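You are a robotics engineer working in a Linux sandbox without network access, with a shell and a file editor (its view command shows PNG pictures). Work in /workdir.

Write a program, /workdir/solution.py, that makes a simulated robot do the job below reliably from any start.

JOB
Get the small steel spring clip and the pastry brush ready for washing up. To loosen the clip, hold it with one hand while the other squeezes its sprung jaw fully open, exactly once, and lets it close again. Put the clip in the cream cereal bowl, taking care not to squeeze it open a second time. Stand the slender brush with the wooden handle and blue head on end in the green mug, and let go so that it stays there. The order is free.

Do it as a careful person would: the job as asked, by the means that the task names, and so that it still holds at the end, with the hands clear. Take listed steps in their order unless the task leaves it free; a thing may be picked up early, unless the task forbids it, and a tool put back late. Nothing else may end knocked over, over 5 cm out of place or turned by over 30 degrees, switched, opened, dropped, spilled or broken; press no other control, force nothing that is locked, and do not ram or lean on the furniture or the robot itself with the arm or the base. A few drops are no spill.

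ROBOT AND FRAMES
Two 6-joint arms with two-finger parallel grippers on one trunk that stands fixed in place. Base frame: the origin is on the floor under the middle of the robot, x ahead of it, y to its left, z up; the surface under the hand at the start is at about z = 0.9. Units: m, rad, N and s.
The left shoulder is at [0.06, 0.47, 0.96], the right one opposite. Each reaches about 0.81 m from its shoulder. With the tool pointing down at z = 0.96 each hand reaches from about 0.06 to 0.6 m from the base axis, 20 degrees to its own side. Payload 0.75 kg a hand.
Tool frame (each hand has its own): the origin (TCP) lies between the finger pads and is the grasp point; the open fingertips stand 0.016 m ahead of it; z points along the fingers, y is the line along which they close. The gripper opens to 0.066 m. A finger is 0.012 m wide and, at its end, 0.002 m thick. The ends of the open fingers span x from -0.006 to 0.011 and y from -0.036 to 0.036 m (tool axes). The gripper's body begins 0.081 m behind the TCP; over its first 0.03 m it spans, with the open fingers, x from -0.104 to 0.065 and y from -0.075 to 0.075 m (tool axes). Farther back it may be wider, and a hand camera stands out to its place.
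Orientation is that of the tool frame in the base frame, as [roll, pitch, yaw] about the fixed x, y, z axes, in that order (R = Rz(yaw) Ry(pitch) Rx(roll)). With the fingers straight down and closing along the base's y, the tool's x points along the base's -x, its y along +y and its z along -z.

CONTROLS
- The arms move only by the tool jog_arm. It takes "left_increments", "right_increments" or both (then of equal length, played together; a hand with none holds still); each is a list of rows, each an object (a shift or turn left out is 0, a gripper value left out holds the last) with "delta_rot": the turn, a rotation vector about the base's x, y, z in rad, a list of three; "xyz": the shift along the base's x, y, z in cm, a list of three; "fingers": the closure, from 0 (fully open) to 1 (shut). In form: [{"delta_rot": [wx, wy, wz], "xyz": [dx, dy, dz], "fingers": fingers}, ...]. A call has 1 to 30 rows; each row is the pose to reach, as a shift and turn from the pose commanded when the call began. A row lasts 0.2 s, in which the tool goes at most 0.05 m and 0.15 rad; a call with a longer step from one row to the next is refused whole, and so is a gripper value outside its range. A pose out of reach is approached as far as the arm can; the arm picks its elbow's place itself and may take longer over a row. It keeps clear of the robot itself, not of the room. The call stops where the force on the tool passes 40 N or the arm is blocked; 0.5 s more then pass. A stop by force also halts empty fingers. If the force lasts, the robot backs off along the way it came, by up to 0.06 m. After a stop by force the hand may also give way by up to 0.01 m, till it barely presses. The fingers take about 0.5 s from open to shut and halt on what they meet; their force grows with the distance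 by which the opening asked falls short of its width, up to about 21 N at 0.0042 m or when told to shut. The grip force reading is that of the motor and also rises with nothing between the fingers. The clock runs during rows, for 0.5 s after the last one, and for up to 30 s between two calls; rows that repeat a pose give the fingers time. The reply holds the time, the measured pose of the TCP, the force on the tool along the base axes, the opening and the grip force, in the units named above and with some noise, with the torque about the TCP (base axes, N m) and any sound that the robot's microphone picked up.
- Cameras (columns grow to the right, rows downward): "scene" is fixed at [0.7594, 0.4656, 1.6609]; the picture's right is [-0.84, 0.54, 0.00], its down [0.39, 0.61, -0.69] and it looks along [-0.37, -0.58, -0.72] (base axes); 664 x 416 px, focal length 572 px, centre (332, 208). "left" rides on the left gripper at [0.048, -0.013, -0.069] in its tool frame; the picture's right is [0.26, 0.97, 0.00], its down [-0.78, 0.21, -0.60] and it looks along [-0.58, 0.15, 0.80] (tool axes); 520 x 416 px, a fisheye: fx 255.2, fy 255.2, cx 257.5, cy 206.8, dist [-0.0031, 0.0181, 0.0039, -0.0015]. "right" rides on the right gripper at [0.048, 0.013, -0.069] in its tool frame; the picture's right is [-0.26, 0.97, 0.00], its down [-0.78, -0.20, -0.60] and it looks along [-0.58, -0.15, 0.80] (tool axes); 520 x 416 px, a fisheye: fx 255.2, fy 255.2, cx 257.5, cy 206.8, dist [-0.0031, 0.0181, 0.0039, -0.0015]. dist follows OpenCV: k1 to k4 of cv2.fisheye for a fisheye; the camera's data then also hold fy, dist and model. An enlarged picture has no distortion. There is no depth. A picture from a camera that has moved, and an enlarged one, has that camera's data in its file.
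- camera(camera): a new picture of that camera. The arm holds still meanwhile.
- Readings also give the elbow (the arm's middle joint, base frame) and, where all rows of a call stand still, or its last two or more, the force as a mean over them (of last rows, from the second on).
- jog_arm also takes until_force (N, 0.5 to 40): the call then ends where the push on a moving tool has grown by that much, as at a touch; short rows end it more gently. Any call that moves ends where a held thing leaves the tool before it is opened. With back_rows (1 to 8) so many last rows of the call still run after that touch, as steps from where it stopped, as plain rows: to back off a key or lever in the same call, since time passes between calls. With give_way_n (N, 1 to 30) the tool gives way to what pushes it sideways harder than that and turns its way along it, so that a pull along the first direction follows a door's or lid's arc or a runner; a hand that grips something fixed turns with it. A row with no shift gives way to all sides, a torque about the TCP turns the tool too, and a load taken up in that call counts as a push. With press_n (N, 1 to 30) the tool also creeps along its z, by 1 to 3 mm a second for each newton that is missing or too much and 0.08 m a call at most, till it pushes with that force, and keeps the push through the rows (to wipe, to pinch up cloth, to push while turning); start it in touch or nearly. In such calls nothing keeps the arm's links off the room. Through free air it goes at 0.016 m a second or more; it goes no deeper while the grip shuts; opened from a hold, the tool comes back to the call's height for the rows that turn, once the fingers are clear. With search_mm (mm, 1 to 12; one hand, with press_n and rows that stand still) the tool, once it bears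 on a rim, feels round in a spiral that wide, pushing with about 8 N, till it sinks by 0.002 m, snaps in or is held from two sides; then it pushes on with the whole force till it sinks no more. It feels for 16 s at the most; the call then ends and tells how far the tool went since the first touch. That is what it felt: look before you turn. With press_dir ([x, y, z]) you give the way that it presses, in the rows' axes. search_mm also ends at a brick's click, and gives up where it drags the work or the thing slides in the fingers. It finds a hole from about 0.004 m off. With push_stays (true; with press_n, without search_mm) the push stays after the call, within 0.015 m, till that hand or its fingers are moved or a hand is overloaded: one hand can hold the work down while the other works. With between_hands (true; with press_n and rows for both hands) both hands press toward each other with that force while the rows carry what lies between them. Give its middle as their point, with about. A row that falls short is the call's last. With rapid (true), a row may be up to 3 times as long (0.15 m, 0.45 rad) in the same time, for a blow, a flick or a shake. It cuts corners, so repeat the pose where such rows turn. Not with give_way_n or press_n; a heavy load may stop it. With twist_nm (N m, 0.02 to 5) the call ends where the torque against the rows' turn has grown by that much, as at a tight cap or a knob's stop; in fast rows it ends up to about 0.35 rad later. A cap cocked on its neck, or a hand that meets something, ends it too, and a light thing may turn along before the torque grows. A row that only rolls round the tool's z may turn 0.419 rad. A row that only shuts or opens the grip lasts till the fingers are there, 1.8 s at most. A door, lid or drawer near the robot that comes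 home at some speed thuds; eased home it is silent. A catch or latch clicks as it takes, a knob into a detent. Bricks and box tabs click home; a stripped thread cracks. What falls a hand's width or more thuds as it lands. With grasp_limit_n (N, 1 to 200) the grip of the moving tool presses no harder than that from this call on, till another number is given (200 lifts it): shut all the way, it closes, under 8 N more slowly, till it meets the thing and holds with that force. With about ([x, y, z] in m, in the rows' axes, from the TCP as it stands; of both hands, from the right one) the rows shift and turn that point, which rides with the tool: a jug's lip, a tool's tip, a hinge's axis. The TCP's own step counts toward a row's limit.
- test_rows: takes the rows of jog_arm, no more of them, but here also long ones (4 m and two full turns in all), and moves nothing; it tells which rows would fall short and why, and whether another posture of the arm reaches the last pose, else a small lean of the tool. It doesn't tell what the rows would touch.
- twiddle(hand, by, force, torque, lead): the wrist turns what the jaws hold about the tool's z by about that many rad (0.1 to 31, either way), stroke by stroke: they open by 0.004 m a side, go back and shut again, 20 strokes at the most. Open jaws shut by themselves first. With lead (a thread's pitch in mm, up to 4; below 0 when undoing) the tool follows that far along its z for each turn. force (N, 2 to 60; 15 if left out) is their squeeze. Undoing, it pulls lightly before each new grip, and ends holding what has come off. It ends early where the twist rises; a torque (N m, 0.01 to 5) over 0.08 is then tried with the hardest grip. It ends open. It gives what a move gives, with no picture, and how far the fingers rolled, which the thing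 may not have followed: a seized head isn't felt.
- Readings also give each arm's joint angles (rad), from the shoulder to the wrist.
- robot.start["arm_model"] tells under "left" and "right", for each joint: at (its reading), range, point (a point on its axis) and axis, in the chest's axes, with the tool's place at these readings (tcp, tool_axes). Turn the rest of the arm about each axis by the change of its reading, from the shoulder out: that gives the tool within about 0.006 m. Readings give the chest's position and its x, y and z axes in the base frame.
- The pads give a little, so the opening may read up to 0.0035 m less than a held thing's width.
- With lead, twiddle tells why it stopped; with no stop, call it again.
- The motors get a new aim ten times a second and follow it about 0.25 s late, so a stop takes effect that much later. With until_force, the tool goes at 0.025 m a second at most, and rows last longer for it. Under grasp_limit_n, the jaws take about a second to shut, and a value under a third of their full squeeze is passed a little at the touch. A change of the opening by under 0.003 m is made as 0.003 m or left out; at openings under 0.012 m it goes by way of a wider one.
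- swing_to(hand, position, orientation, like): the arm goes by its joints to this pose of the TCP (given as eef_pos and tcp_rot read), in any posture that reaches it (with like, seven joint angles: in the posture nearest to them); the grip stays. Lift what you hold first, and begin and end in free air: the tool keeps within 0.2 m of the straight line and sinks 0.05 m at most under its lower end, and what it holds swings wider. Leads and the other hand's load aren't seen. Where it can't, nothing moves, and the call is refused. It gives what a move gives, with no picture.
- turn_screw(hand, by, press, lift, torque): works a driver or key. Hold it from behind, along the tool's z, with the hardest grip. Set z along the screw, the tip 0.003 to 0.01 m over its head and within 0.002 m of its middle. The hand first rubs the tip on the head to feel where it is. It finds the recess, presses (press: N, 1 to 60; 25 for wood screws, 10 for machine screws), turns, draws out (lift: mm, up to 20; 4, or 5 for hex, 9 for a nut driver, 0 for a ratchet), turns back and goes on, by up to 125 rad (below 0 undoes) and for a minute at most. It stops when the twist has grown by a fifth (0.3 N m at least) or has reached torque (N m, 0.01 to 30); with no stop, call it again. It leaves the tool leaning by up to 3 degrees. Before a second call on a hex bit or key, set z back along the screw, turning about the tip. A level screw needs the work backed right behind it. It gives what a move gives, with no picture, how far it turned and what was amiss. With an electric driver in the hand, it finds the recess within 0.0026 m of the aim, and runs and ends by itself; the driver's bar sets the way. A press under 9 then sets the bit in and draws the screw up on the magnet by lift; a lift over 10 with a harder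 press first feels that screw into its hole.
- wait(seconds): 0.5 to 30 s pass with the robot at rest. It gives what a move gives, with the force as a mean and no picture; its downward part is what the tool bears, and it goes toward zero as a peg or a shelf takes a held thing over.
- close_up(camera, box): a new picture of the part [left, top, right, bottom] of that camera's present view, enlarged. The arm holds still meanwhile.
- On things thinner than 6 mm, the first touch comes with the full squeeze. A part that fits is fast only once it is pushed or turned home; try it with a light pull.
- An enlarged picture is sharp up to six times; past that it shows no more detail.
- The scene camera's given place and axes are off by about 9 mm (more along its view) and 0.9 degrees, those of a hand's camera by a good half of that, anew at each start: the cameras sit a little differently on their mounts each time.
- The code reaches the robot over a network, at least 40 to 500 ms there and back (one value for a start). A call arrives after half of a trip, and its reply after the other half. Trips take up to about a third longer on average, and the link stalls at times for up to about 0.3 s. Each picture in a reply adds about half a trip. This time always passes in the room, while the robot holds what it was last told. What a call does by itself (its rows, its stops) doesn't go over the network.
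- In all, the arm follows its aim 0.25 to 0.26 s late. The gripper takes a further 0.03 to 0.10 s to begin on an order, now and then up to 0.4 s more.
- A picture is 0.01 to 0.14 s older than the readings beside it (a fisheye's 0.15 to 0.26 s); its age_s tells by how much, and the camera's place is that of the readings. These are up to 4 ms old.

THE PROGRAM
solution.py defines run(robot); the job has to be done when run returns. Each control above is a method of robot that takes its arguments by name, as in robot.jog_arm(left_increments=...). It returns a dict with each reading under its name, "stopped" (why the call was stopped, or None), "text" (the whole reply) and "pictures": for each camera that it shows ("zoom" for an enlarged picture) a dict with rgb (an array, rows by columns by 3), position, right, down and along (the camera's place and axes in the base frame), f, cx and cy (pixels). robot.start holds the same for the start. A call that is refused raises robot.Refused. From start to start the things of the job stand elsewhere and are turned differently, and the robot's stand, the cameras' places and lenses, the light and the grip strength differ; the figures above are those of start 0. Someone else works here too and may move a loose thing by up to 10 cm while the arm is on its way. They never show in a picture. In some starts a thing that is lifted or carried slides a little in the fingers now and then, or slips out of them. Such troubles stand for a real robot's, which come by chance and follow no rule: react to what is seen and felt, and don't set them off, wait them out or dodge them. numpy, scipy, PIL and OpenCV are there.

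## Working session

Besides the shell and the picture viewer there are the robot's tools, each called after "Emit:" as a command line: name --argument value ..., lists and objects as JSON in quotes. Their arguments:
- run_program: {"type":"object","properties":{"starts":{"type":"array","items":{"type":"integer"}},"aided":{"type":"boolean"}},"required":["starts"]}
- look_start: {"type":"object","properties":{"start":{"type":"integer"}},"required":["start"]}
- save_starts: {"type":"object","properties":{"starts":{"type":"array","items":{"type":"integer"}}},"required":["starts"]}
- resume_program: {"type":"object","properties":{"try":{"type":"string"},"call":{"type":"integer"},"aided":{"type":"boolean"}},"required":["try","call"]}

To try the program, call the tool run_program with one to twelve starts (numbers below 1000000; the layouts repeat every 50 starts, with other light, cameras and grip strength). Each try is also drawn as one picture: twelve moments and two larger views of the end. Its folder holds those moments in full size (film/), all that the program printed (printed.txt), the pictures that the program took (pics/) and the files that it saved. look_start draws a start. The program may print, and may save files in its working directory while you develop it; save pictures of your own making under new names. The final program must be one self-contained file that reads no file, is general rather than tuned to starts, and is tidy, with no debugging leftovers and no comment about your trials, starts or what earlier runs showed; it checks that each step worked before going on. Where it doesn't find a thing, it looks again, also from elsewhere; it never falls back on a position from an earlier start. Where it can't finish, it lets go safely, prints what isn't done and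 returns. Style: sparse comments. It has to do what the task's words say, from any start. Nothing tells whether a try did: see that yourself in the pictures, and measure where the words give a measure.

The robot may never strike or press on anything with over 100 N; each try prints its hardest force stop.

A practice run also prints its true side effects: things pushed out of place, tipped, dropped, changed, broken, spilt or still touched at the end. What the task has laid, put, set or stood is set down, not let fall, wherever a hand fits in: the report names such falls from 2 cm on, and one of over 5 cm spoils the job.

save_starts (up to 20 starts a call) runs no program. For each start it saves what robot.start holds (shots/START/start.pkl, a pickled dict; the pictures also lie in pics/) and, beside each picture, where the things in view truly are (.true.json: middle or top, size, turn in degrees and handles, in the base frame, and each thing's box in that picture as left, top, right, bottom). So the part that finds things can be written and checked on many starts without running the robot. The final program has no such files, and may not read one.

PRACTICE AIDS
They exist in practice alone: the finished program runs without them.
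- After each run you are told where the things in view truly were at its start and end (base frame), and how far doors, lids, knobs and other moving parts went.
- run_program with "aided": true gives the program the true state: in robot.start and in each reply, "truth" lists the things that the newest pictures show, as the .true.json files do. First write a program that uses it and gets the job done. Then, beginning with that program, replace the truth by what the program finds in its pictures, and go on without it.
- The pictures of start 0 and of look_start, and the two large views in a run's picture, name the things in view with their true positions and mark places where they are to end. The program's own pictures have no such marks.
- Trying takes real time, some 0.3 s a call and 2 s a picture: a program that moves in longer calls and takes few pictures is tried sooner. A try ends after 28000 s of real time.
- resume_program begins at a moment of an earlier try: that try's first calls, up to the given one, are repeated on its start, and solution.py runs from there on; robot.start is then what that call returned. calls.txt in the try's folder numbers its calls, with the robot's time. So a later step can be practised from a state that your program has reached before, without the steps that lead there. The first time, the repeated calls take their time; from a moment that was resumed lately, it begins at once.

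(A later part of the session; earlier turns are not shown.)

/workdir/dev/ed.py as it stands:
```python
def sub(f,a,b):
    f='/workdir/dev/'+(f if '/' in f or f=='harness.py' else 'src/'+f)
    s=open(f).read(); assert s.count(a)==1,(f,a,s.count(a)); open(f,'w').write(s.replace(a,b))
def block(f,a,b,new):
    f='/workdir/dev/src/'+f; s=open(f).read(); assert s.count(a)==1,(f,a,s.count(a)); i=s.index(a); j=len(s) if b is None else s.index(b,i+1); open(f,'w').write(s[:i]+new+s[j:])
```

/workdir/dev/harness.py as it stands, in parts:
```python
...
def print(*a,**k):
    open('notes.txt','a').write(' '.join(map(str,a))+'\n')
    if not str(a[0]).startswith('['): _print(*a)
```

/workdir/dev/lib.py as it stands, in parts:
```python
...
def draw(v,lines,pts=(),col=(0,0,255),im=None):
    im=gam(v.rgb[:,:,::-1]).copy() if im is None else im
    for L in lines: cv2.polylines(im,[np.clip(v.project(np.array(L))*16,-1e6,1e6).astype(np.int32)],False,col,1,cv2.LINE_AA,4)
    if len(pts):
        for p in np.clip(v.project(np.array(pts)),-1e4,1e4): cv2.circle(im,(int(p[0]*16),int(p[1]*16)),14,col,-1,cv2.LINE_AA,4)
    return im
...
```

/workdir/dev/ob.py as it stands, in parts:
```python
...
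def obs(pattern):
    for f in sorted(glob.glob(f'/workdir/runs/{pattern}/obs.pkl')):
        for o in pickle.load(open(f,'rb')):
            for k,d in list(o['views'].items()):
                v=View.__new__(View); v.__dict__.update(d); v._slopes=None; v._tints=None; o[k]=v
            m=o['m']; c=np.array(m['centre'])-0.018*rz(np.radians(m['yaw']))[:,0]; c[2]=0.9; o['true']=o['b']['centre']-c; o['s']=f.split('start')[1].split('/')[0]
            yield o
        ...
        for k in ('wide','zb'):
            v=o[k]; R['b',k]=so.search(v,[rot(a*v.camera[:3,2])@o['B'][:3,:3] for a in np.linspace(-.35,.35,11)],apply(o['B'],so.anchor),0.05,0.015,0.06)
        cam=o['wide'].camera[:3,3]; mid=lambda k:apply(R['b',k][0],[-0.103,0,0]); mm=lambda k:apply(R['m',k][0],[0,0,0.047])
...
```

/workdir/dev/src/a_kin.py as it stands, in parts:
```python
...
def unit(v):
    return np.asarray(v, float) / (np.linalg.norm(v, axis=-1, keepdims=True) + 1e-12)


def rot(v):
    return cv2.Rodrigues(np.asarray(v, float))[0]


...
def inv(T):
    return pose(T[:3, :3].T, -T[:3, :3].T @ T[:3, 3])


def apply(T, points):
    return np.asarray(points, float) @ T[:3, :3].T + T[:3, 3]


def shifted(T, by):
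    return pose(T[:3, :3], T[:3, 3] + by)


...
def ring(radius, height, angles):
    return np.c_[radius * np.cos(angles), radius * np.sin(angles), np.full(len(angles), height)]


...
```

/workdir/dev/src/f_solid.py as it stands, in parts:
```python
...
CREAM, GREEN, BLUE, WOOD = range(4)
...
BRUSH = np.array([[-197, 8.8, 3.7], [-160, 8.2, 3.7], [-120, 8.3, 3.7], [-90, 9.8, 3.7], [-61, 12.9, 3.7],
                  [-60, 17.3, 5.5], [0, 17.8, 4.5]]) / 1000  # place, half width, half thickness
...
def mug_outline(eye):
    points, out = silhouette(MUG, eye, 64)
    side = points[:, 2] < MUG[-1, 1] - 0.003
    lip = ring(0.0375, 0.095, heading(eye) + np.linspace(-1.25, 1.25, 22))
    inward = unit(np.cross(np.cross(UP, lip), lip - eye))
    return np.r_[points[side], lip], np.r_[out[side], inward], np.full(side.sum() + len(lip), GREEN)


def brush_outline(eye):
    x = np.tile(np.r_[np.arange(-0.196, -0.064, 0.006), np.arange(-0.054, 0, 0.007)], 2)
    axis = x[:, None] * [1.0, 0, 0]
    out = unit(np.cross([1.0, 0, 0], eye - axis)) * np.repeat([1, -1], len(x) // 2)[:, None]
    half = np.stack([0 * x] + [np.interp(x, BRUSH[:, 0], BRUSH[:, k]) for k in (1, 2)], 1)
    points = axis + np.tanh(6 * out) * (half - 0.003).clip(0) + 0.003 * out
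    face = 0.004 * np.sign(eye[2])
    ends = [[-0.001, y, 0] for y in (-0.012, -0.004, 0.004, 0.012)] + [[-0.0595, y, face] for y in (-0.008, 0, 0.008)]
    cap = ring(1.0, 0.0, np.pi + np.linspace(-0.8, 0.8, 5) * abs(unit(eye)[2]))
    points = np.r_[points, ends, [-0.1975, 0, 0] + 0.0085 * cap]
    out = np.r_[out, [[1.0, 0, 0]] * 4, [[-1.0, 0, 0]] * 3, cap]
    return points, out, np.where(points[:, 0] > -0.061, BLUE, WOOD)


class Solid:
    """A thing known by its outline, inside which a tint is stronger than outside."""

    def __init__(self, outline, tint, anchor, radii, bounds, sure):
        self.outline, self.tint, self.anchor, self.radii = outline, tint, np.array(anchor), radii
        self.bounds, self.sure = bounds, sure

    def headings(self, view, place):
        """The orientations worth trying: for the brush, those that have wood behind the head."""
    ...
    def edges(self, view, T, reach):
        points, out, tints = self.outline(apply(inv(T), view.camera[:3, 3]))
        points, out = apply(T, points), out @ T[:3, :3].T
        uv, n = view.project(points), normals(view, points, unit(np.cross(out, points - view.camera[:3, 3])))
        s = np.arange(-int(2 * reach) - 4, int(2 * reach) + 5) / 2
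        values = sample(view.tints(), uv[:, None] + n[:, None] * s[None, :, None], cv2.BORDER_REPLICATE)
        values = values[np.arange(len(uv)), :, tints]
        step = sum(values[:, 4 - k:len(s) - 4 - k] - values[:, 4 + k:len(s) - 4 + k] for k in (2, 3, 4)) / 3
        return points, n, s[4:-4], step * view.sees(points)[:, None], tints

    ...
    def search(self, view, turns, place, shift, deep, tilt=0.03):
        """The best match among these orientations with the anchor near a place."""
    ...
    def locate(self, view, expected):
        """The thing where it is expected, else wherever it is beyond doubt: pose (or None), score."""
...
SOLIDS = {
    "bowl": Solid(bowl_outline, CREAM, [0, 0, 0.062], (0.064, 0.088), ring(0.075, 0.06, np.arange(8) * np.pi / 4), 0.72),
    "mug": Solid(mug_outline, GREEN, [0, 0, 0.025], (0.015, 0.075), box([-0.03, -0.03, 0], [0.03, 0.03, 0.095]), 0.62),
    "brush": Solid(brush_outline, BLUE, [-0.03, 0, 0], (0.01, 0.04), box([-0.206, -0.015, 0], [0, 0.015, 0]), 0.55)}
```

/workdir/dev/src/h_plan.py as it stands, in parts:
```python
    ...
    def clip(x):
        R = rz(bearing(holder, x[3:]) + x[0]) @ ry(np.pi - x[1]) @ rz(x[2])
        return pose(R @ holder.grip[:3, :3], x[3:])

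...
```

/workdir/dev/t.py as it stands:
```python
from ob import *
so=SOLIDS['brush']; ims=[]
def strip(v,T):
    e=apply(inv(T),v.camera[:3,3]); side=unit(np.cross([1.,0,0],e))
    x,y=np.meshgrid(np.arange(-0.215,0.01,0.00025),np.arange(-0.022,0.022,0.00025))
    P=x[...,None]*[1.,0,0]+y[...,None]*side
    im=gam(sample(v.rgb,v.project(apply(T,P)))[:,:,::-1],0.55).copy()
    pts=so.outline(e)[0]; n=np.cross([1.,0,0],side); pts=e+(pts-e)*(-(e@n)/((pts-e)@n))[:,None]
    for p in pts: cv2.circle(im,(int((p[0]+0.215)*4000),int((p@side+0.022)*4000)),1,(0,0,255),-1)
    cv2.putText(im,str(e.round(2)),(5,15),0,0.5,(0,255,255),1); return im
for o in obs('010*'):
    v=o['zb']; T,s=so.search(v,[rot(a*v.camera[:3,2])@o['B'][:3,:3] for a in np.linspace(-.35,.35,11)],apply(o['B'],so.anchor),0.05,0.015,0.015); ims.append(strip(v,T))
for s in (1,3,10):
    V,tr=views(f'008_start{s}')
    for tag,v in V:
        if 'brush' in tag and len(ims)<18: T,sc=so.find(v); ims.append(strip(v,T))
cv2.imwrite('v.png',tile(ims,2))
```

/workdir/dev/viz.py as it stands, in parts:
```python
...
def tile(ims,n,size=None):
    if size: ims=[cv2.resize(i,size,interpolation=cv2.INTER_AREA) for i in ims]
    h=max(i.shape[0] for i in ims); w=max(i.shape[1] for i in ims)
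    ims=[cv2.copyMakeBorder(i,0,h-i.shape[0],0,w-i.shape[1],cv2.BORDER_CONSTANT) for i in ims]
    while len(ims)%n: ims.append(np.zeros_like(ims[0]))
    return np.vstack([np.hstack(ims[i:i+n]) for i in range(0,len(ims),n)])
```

View /workdir/dev/v1.png

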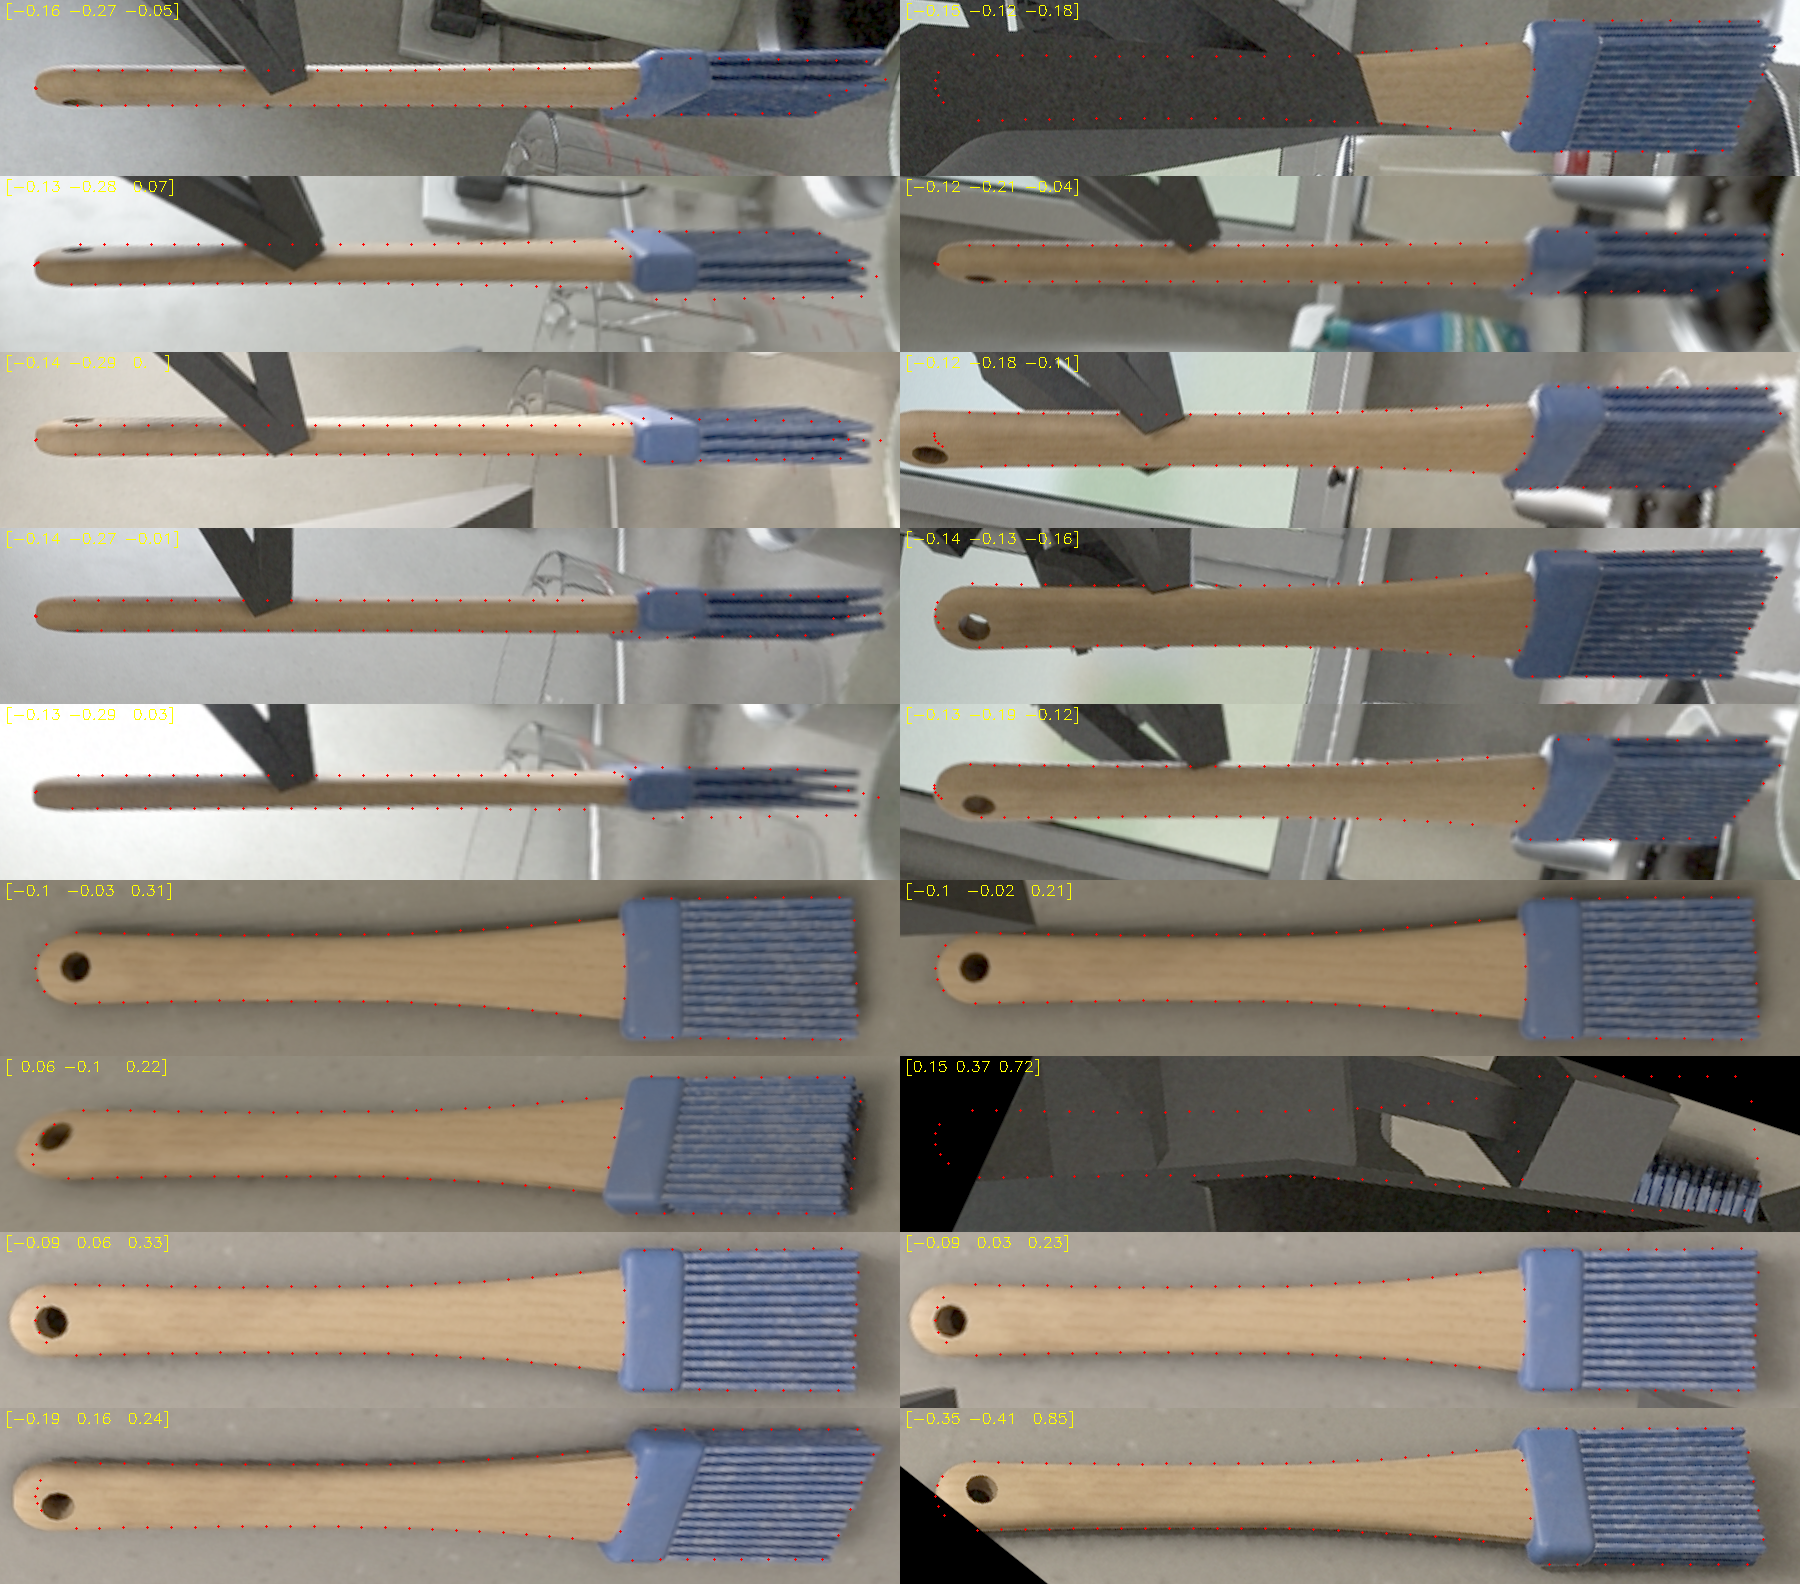

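View /workdir/dev/v.png

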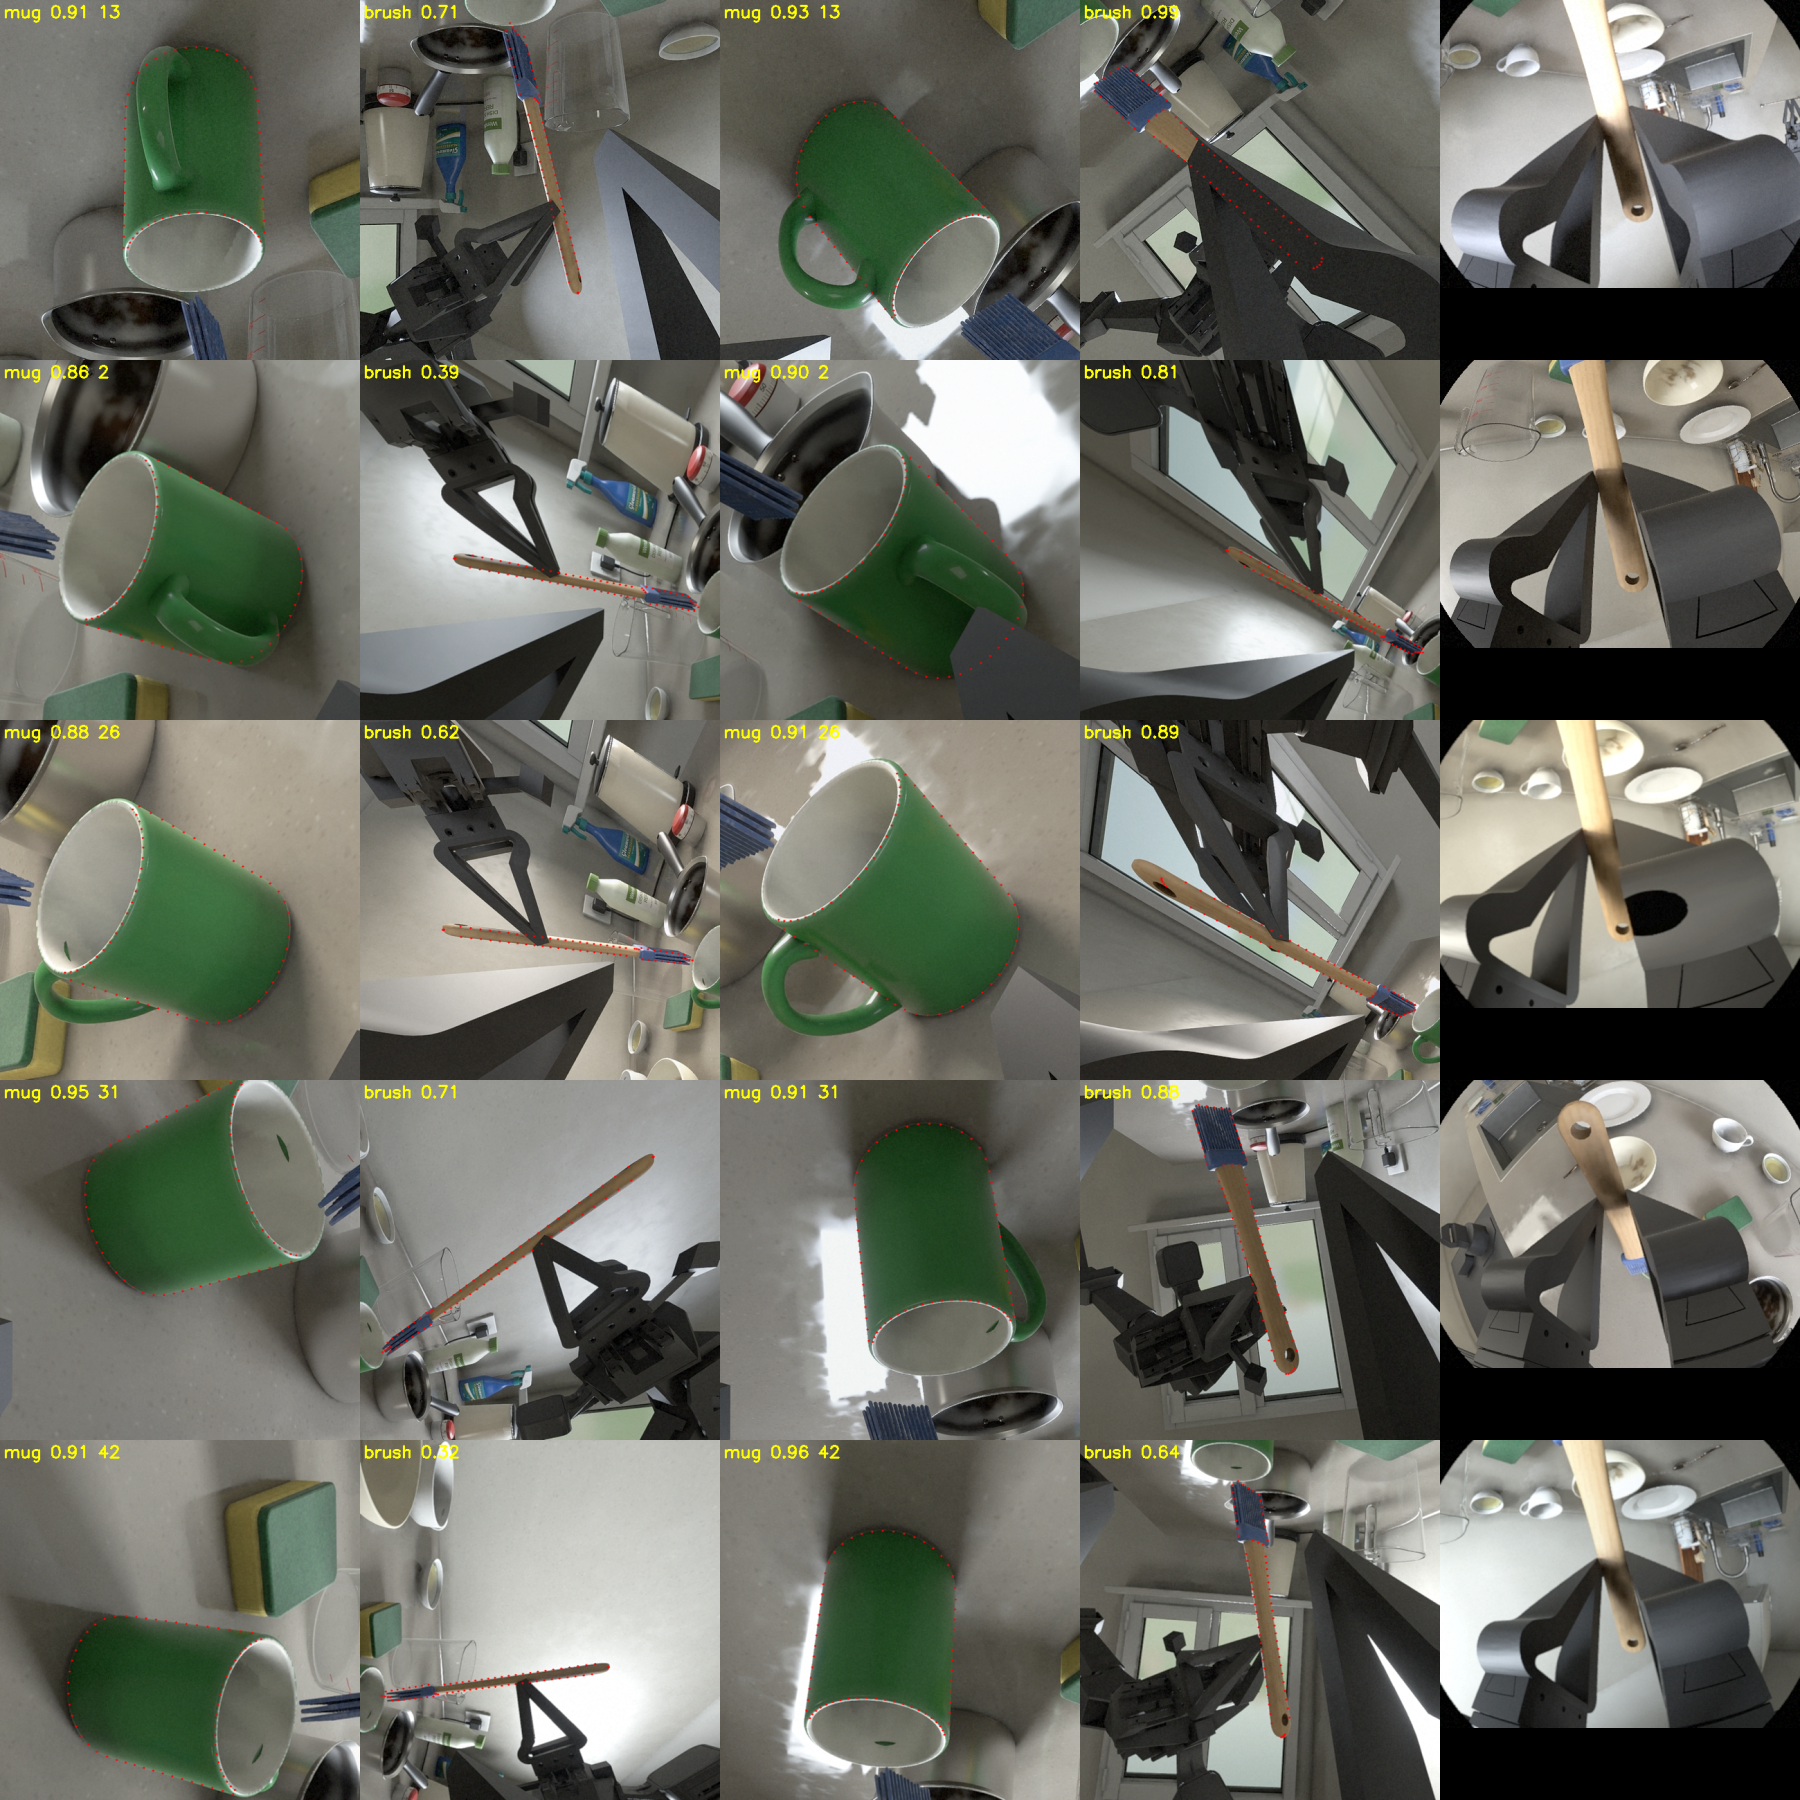

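```bash
cd /workdir/dev && export OMP_NUM_THREADS=1 OPENBLAS_NUM_THREADS=1 && cp -r src src_bak1 && python - <<'E'
from ed import *
block('f_solid.py','def brush_outline','class Solid','''def brush_outline(eye):
    x = np.tile(np.r_[np.arange(-0.192, -0.064, 0.008), np.arange(-0.054, -0.006, 0.007)], 2)
    axis = x[:, None] * [1.0, 0, 0]
    out = unit(np.cross([1.0, 0, 0], eye - axis)) * np.repeat([1, -1], len(x) // 2)[:, None]
    half = np.stack([0 * x] + [np.interp(x, BRUSH[:, 0], BRUSH[:, k]) for k in (1, 2)], 1)
    points = axis + np.tanh(6 * out) * (half - 0.0035).clip(0) + 0.0035 * out
    facing, t = np.sign(eye), np.linspace(-1, 1, 7)[:, None]
    edge_on = abs(eye[1]) > 3 * abs(eye[2])
    row = t * [0, 0, 0.0035] + facing * [0, 0.017, 0] if edge_on else t * [0, 0.012, 0] + facing * [0, 0, 0.004]
    cap = ring(1.0, 0.0, np.pi + np.linspace(-0.9, 0.9, 9) * abs(unit(eye)[2]))
    points = np.r_[points, [-0.0015, 0, 0] - facing[0] * row, [-0.0595, 0, 0] + row[1:-1:2], [-0.1975, 0, 0] + 0.0085 * cap]
    out = np.r_[out, [[1.0, 0, 0]] * 7, [[-1.0, 0, 0]] * 3, cap]
    return points, out, np.where(points[:, 0] > -0.061, BLUE, WOOD)


''')
sub('f_solid.py','''        step = sum(values[:, 4 - k''','''        if WOOD in tints:  # the hanging hole looks more wooden than the handle
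            values[tints == WOOD] = values[tints == WOOD].clip(max=np.median(np.quantile(values[tints == WOOD], 0.8, 1)))
        step = sum(values[:, 4 - k''')
E
sed -i 's/0.05,0.015,0.06)/0.05,0.015,0.02)/' ob.py; python ob.py; python evs.py brush; python t.py
```

```text
13 err wide [-6.81  6.44 10.69] zoom [-0.54 -1.08  0.04] db [289. 287. 288. 292.] dm [388. 371. 372.] [ 1.74 -1.07 -2.34]
13 err wide [-1.45  4.92  4.08] zoom [ 0.98 -1.4  -3.21] db [222. 220. 218. 218.] dm [313. 302. 298.] [-0.27 -0.42  2.03]
2 err wide [0.58 7.34 7.59] zoom [ 6.72 -1.99 -0.89] db [302. 302. 303. 302.] dm [372. 356. 364.] [ 2.43 -1.77  0.17]
2 err wide [0.95 8.76 6.75] zoom [ 2.11  0.67 -1.16] db [224. 224. 235. 230.] dm [302. 290. 295.] [ 1.29 -3.73 -1.67]
26 err wide [-6.48 15.53 15.67] zoom [-0.98  6.64 -1.14] db [302. 295. 300. 300.] dm [373. 349. 358.] [-1.08 -0.35 10.4 ]
26 err wide [  0.2  -12.73  -0.06] zoom [-0.73 -4.81 -2.67] db [231. 217. 224. 222.] dm [281. 273. 294.] [-1.16 -2.2   1.72]
31 err wide [ 11.81 -13.59  -0.33] zoom [-6.55  3.62 -1.01] db [319. 279. 290. 281.] dm [392. 374. 377.] [-1.01  0.1  -2.96]
31 err wide [ 3.38 12.53  8.58] zoom [ 3.05  3.86 -0.57] db [213. 212. 227. 218.] dm [311. 297. 296.] [-1.15  2.52 -3.69]
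42 err wide [-9.16  9.96 13.07] zoom [-1.6  -0.79 -0.31] db [300. 298. 298. 306.] dm [380. 360. 366.] [-0.74  3.22 -7.11]
42 err wide [-0.73 14.7  14.88] zoom [-1.37  4.89  4.26] db [231. 230. 226. 230.] dm [317. 303. 303.] [-0.36  0.37 -4.04]
1 brush 0.99 (array([-4.51,  1.47, 21.71]), array([ 1.78, -0.89, -0.41])) 0.1s
1 brush 0.99 (array([-4.57,  1.35, 19.12]), array([ 1.5 , -0.63, -0.26])) 0.1s
1 brush 0.84 (array([-6.14, -3.32, 20.94]), array([ 1.26, -1.58,  0.65])) 0.1s
1 wide 0.99 (array([-6.25, -3.51, 20.61]), array([ 0.95, -1.09,  0.68])) 0.2s
1 sbrush 0.19 (array([ 67.23, -95.32, -23.63]), array([  0.12,  -0.07, -75.11])) 0.1s
1 wide 0.19 (array([556.2 , 842.35, -12.78]), array([ -0.01,   0.12, -33.31])) 0.2s
3 brush 0.97 (array([18.23, -1.45,  7.24]), array([-3.69, -0.83, -0.95])) 0.1s
3 brush 0.92 (array([12.21, -0.34,  2.91]), array([-3.86, -1.22,  0.33])) 0.1s
3 brush 0.99 (array([-1.49,  0.58, 18.42]), array([-2.98, -2.23,  1.39])) 0.1s
3 wide 0.96 (array([ 0.23,  1.  , 16.52]), array([-1.91, -1.21,  2.24])) 0.2s
3 sbrush 0.84 (array([ 31.14, -14.05,  18.7 ]), array([-0.74, -0.57,  0.83])) 0.1s
3 wide 0.56 (array([ 469.24, -613.49,  -14.47]), array([2.47, 0.85, 3.87])) 0.2s
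10 brush 0.97 (array([ 0.25, 10.89, 12.43]), array([-0.1 , -3.1 ,  3.06])) 0.1s
10 brush 0.98 (array([-1.34,  6.87,  9.47]), array([ 0.09, -2.87,  2.5 ])) 0.1s
10 brush 0.90 (array([ 7.41, -3.99, 14.37]), array([ 2.01, -4.17, -0.03])) 0.1s
10 wide 0.87 (array([ 7.77, -4.55, 15.66]), array([ 0.2 , -2.37,  0.78])) 0.2s
10 sbrush 0.92 (array([20.32,  9.32,  8.32]), array([-2.37, -0.74,  2.67])) 0.1s
10 wide 0.21 (array([394.72, 214.19,  -4.09]), array([  0.01,  -0.1 , -58.74])) 0.2s
14 brush 0.99 (array([ 9.59, -1.87,  9.27]), array([0.05, 1.15, 1.7 ])) 0.1s
14 brush 0.92 (array([ 6.01, -1.87,  7.33]), array([-0.08,  0.66,  1.88])) 0.1s
14 brush 0.99 (array([ -0.17, -16.75,   7.74]), array([0.83, 0.18, 1.76])) 0.1s
14 wide 0.99 (array([ -0.39, -17.25,   9.16]), array([1.36, 1.14, 2.31])) 0.2s
14 sbrush 0.93 (array([10.33, 41.19, 24.13]), array([-1.55,  0.72, -3.58])) 0.1s
14 wide 0.17 (array([ 49.77, -67.26, -23.39]), array([  0.29,  -0.12, -52.6 ])) 0.1s
21 brush 0.95 (array([ 36.95, -31.96,   0.81]), array([-2.27, -1.44, -2.24])) 0.1s
21 brush 0.91 (array([ 25.04, -20.25,   8.33]), array([ 0.46, -1.16,  2.45])) 0.1s
21 brush 0.83 (array([ 29.93, -17.97,   2.12]), array([-5.37, -2.07,  0.51])) 0.1s
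21 wide 0.96 (array([ 33.08, -16.2 ,  -2.66]), array([-4.47, -1.4 ,  1.11])) 0.1s
21 sbrush 0.81 (array([-4.08, -8.33,  6.56]), array([ 1.34,  2.42, -1.79])) 0.1s
21 wide 0.27 (array([430.14, -13.98, -28.88]), array([  0.1 ,  -0.03, -93.8 ])) 0.2s
```

View /workdir/dev/v.png

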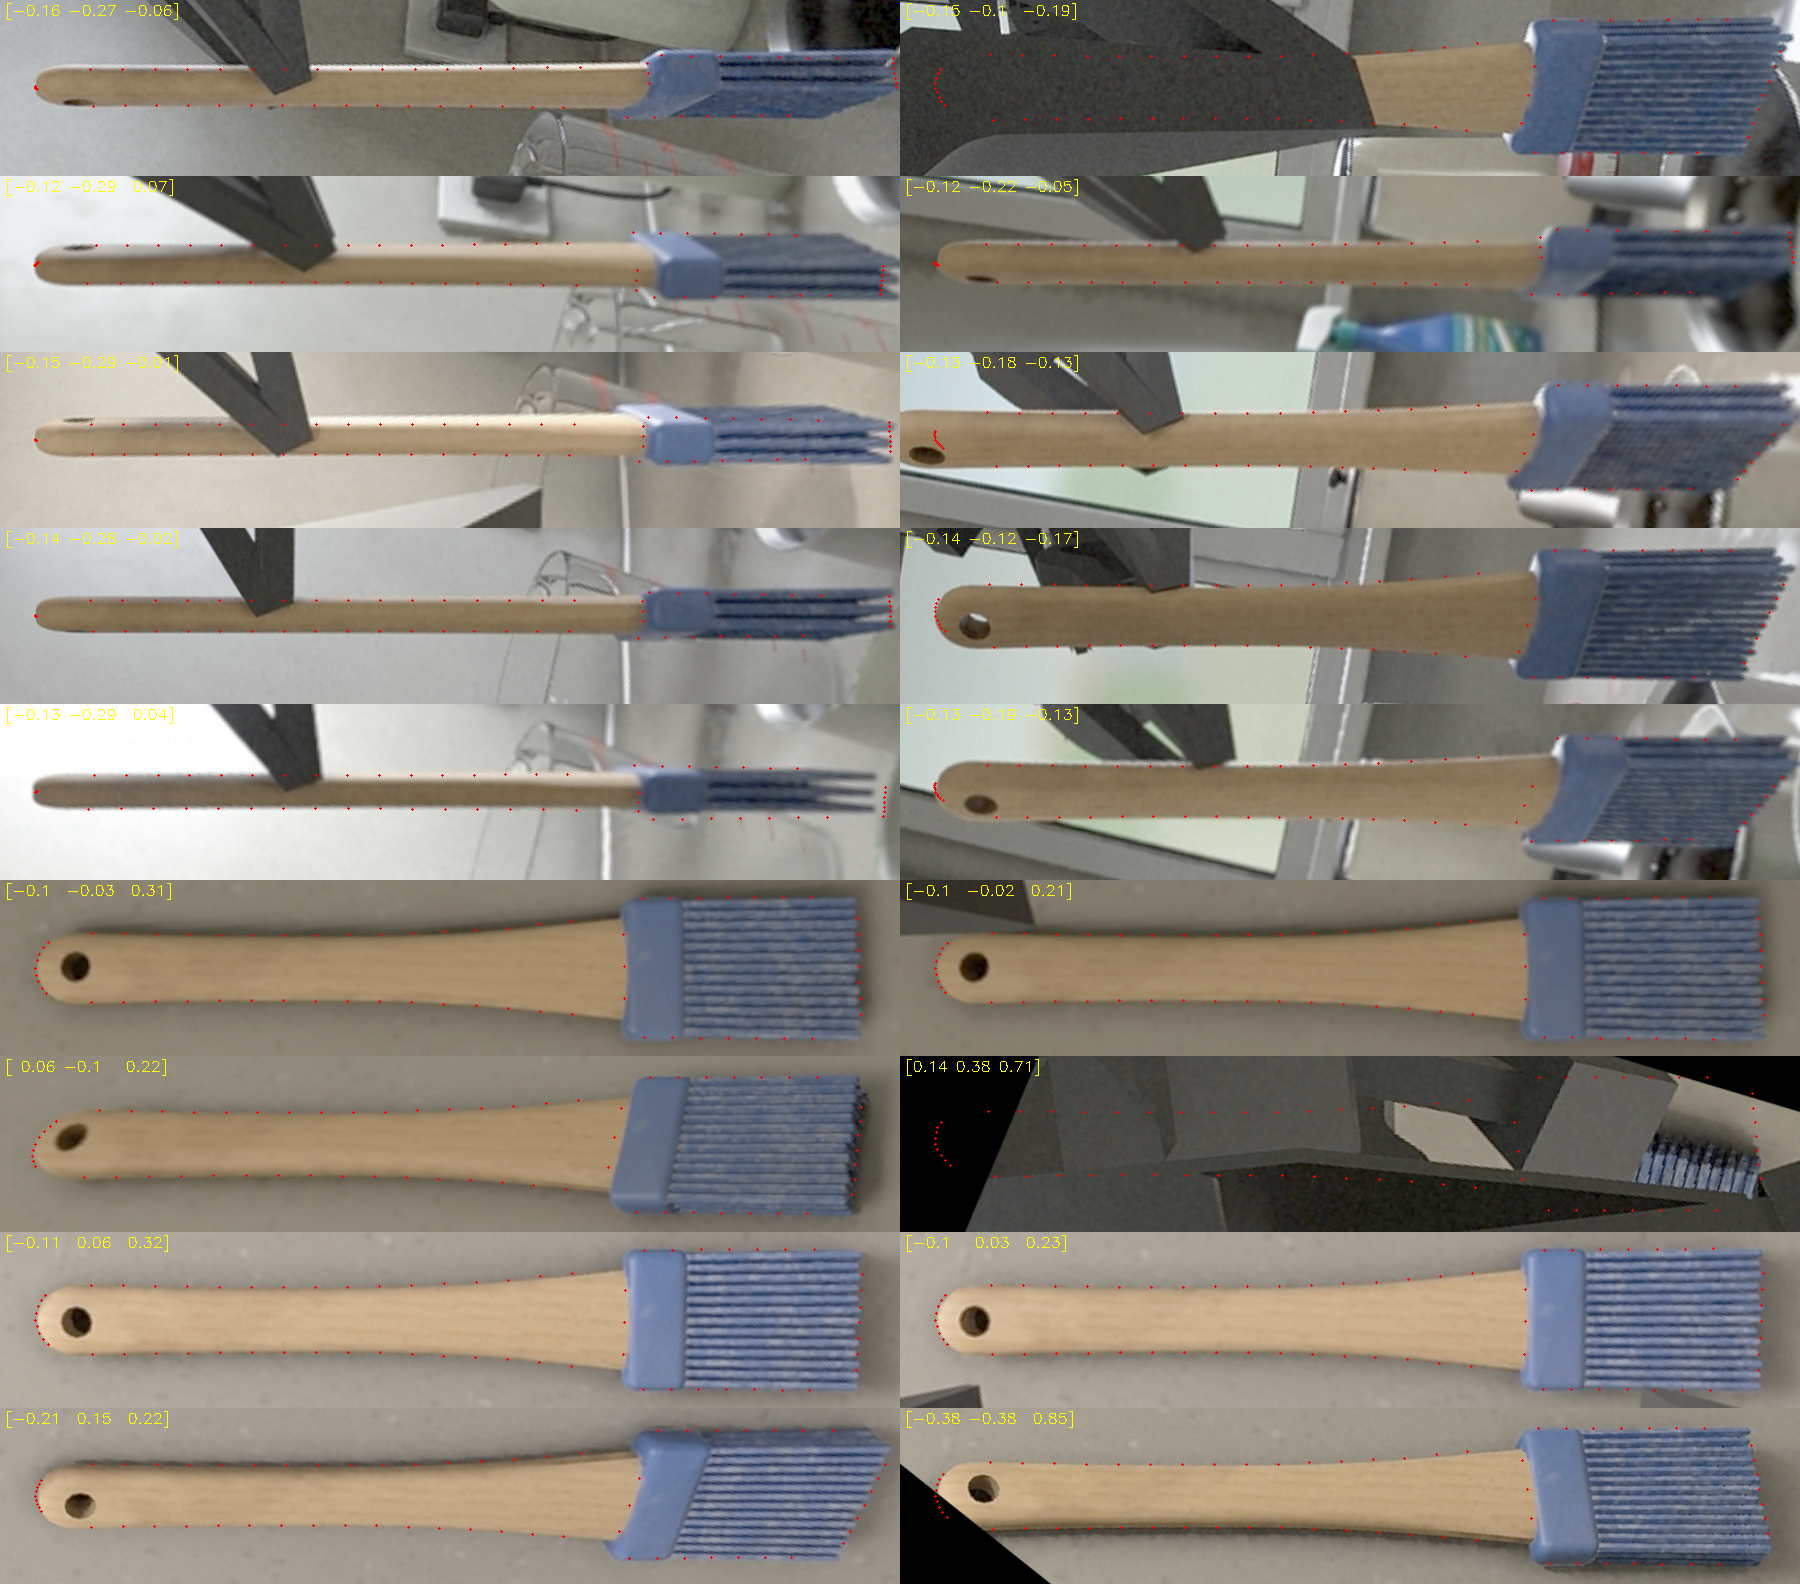

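```bash
cd /workdir/dev && export OMP_NUM_THREADS=1 OPENBLAS_NUM_THREADS=1 && cat > t2.py <<'E'
from ob import *
so=SOLIDS['brush']; ims=[]
for o in obs('010*'):
    b=o['b']; ax=unit(np.array(b['centre'])-b['handles'][0]); tip=o['true']+0.103*ax-[0,0,0.095]
    line=[o['s'],'true',1e3*tip]
    for km,kb in (('zm','zb'),('scene','scene')):
        M,ms=SOLIDS['mug'].locate(o[km],o['M']); v=o[kb]
        if M is None: line+=['nomug']; continue
        B=shifted(o['B'],(M-o['M'])[:3,3]*(km=='scene'))
        T,s=so.search(v,[rot(a*v.camera[:3,2])@B[:3,:3] for a in np.linspace(-.35,.35,11)],apply(B,so.anchor),0.05,0.015,0.02)
        e=T[:3,3]-apply(M,[0,0,0.095])-tip; ray=unit(T[:3,3]-v.camera[:3,3])
        line+=['| %.2f %.2f'%(ms,s),1e3*e,'along %.1f across %.1f'%(1e3*e@ray,1e3*np.linalg.norm(np.cross(e,ray))),'by %.1f'%(1e3*e@T[:3,1]),'ang %.1f'%np.degrees(np.arccos(ax@T[:3,0]))]
        if km=='scene': ims.append(draw(v,[],np.r_[apply(T,so.outline(apply(inv(T),v.camera[:3,3]))[0]),apply(M,mug_outline(apply(inv(M),v.camera[:3,3]))[0])]))
    print(*line,'kin ang %.1f'%np.degrees(np.arccos(ax@o['B'][:3,0])))
print(o['b'],o['m'],o['top'])
cv2.imwrite('v.png',tile([cv2.resize(i,None,fx=380/max(i.shape),fy=380/max(i.shape),interpolation=cv2.INTER_AREA) for i in ims],5))
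E
python t2.py
```

```text
13 true [ 1.07  0.73 33.74] | 0.91 0.75 [-0.32  3.42 -0.72] along -2.2 across 2.7 by -2.2 ang 2.5 | 0.93 0.70 [-0.5  -3.17 -6.35] along 7.0 across 1.5 by 1.1 ang 2.1 kin ang 1.0
13 true [ 1.02  4.27 33.24] | 0.93 0.95 [ 0.96 -4.82 -2.67] along 5.4 across 1.4 by 3.2 ang 1.5 | 0.92 0.79 [-0.9  -7.31 -1.97] along 5.9 across 4.9 by 3.0 ang 0.5 kin ang 1.3
2 true [13.12 -0.81 26.12] | 0.86 0.68 [ 0.58 -0.45 -0.32] along 0.8 across 0.2 by 0.7 ang 3.7 | 0.63 0.57 [-16.9   36.8   36.88] along -54.0 across 9.0 by -38.2 ang 1.3 kin ang 5.2
2 true [13.12 -0.81 26.12] | 0.90 0.93 [-1.35  1.88 -0.95] along -1.5 across 2.0 by -2.3 ang 1.7 | 0.86 0.70 [-7.41 14.01 12.42] along -20.0 across 2.6 by -15.0 ang 1.3 kin ang 5.2
26 true [ 21.34 -10.07  23.19] | 0.88 0.67 [-0.83  6.17 -1.22] along -4.2 across 4.8 by -4.6 ang 0.6 | 0.87 0.61 [-16.89 -31.07  43.22] along -55.8 across 2.5 by 14.3 ang 2.2 kin ang 4.0
26 true [22.61 -7.   21.54] | 0.91 0.78 [-0.63 -6.02 -2.66] along 6.5 across 1.0 by 3.9 ang 0.3 | 0.90 0.58 [-18.21 -34.94  45.51] along -60.2 across 1.0 by 15.4 ang 0.6 kin ang 3.1
31 true [-28.06   4.83  33.9 ] | 0.95 0.84 [-2.89 -1.47 -0.49] along -0.7 across 3.2 by -1.5 ang 2.4 | 0.89 0.77 [  3.02 -24.96  24.7 ] along -35.2 across 2.4 by 15.1 ang 2.2 kin ang 2.4
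31 true [-28.38   1.77  34.57] | 0.91 0.91 [0.05 2.88 0.07] along -2.7 across 1.0 by -1.6 ang 1.5 | 0.91 0.78 [  3.54 -21.82  24.04] along -32.5 across 2.9 by 13.9 ang 0.7 kin ang 1.9
42 true [14.21 -3.12 23.5 ] | 0.91 0.53 [-4.96  4.93 -0.47] along -6.0 across 3.7 by -6.9 ang 4.1 | 0.84 0.63 [-12.5  -27.75  37.81] along -48.5 across 2.8 by 10.2 ang 3.0 kin ang 3.4
42 true [13.8  -6.24 24.32] | 0.96 0.75 [ 1.54 12.    2.08] along -11.9 across 3.0 by -8.0 ang 5.1 | 0.84 0.60 [-11.68 -23.51  35.79] along -44.2 across 3.6 by 8.0 ang 4.6 kin ang 5.1
{'name': 'oil brush', 'centre': [0.529, -0.021, 1.117], 'size': [0.206, 0.036, 0.011], 'yaw': -131.0, 'tilt': 74, 'foot_top_z': [1.016, 1.217], 'handles': [[0.537, -0.012, 1.153]]} {'name': 'used mug', 'centre': [0.496, -0.057, 0.947], 'size': [0.116, 0.078, 0.095], 'yaw': -82.0, 'tilt': 0, 'foot_top_z': [0.9, 0.995], 'handles': [[0.504, -0.11, 0.955]]} None
```

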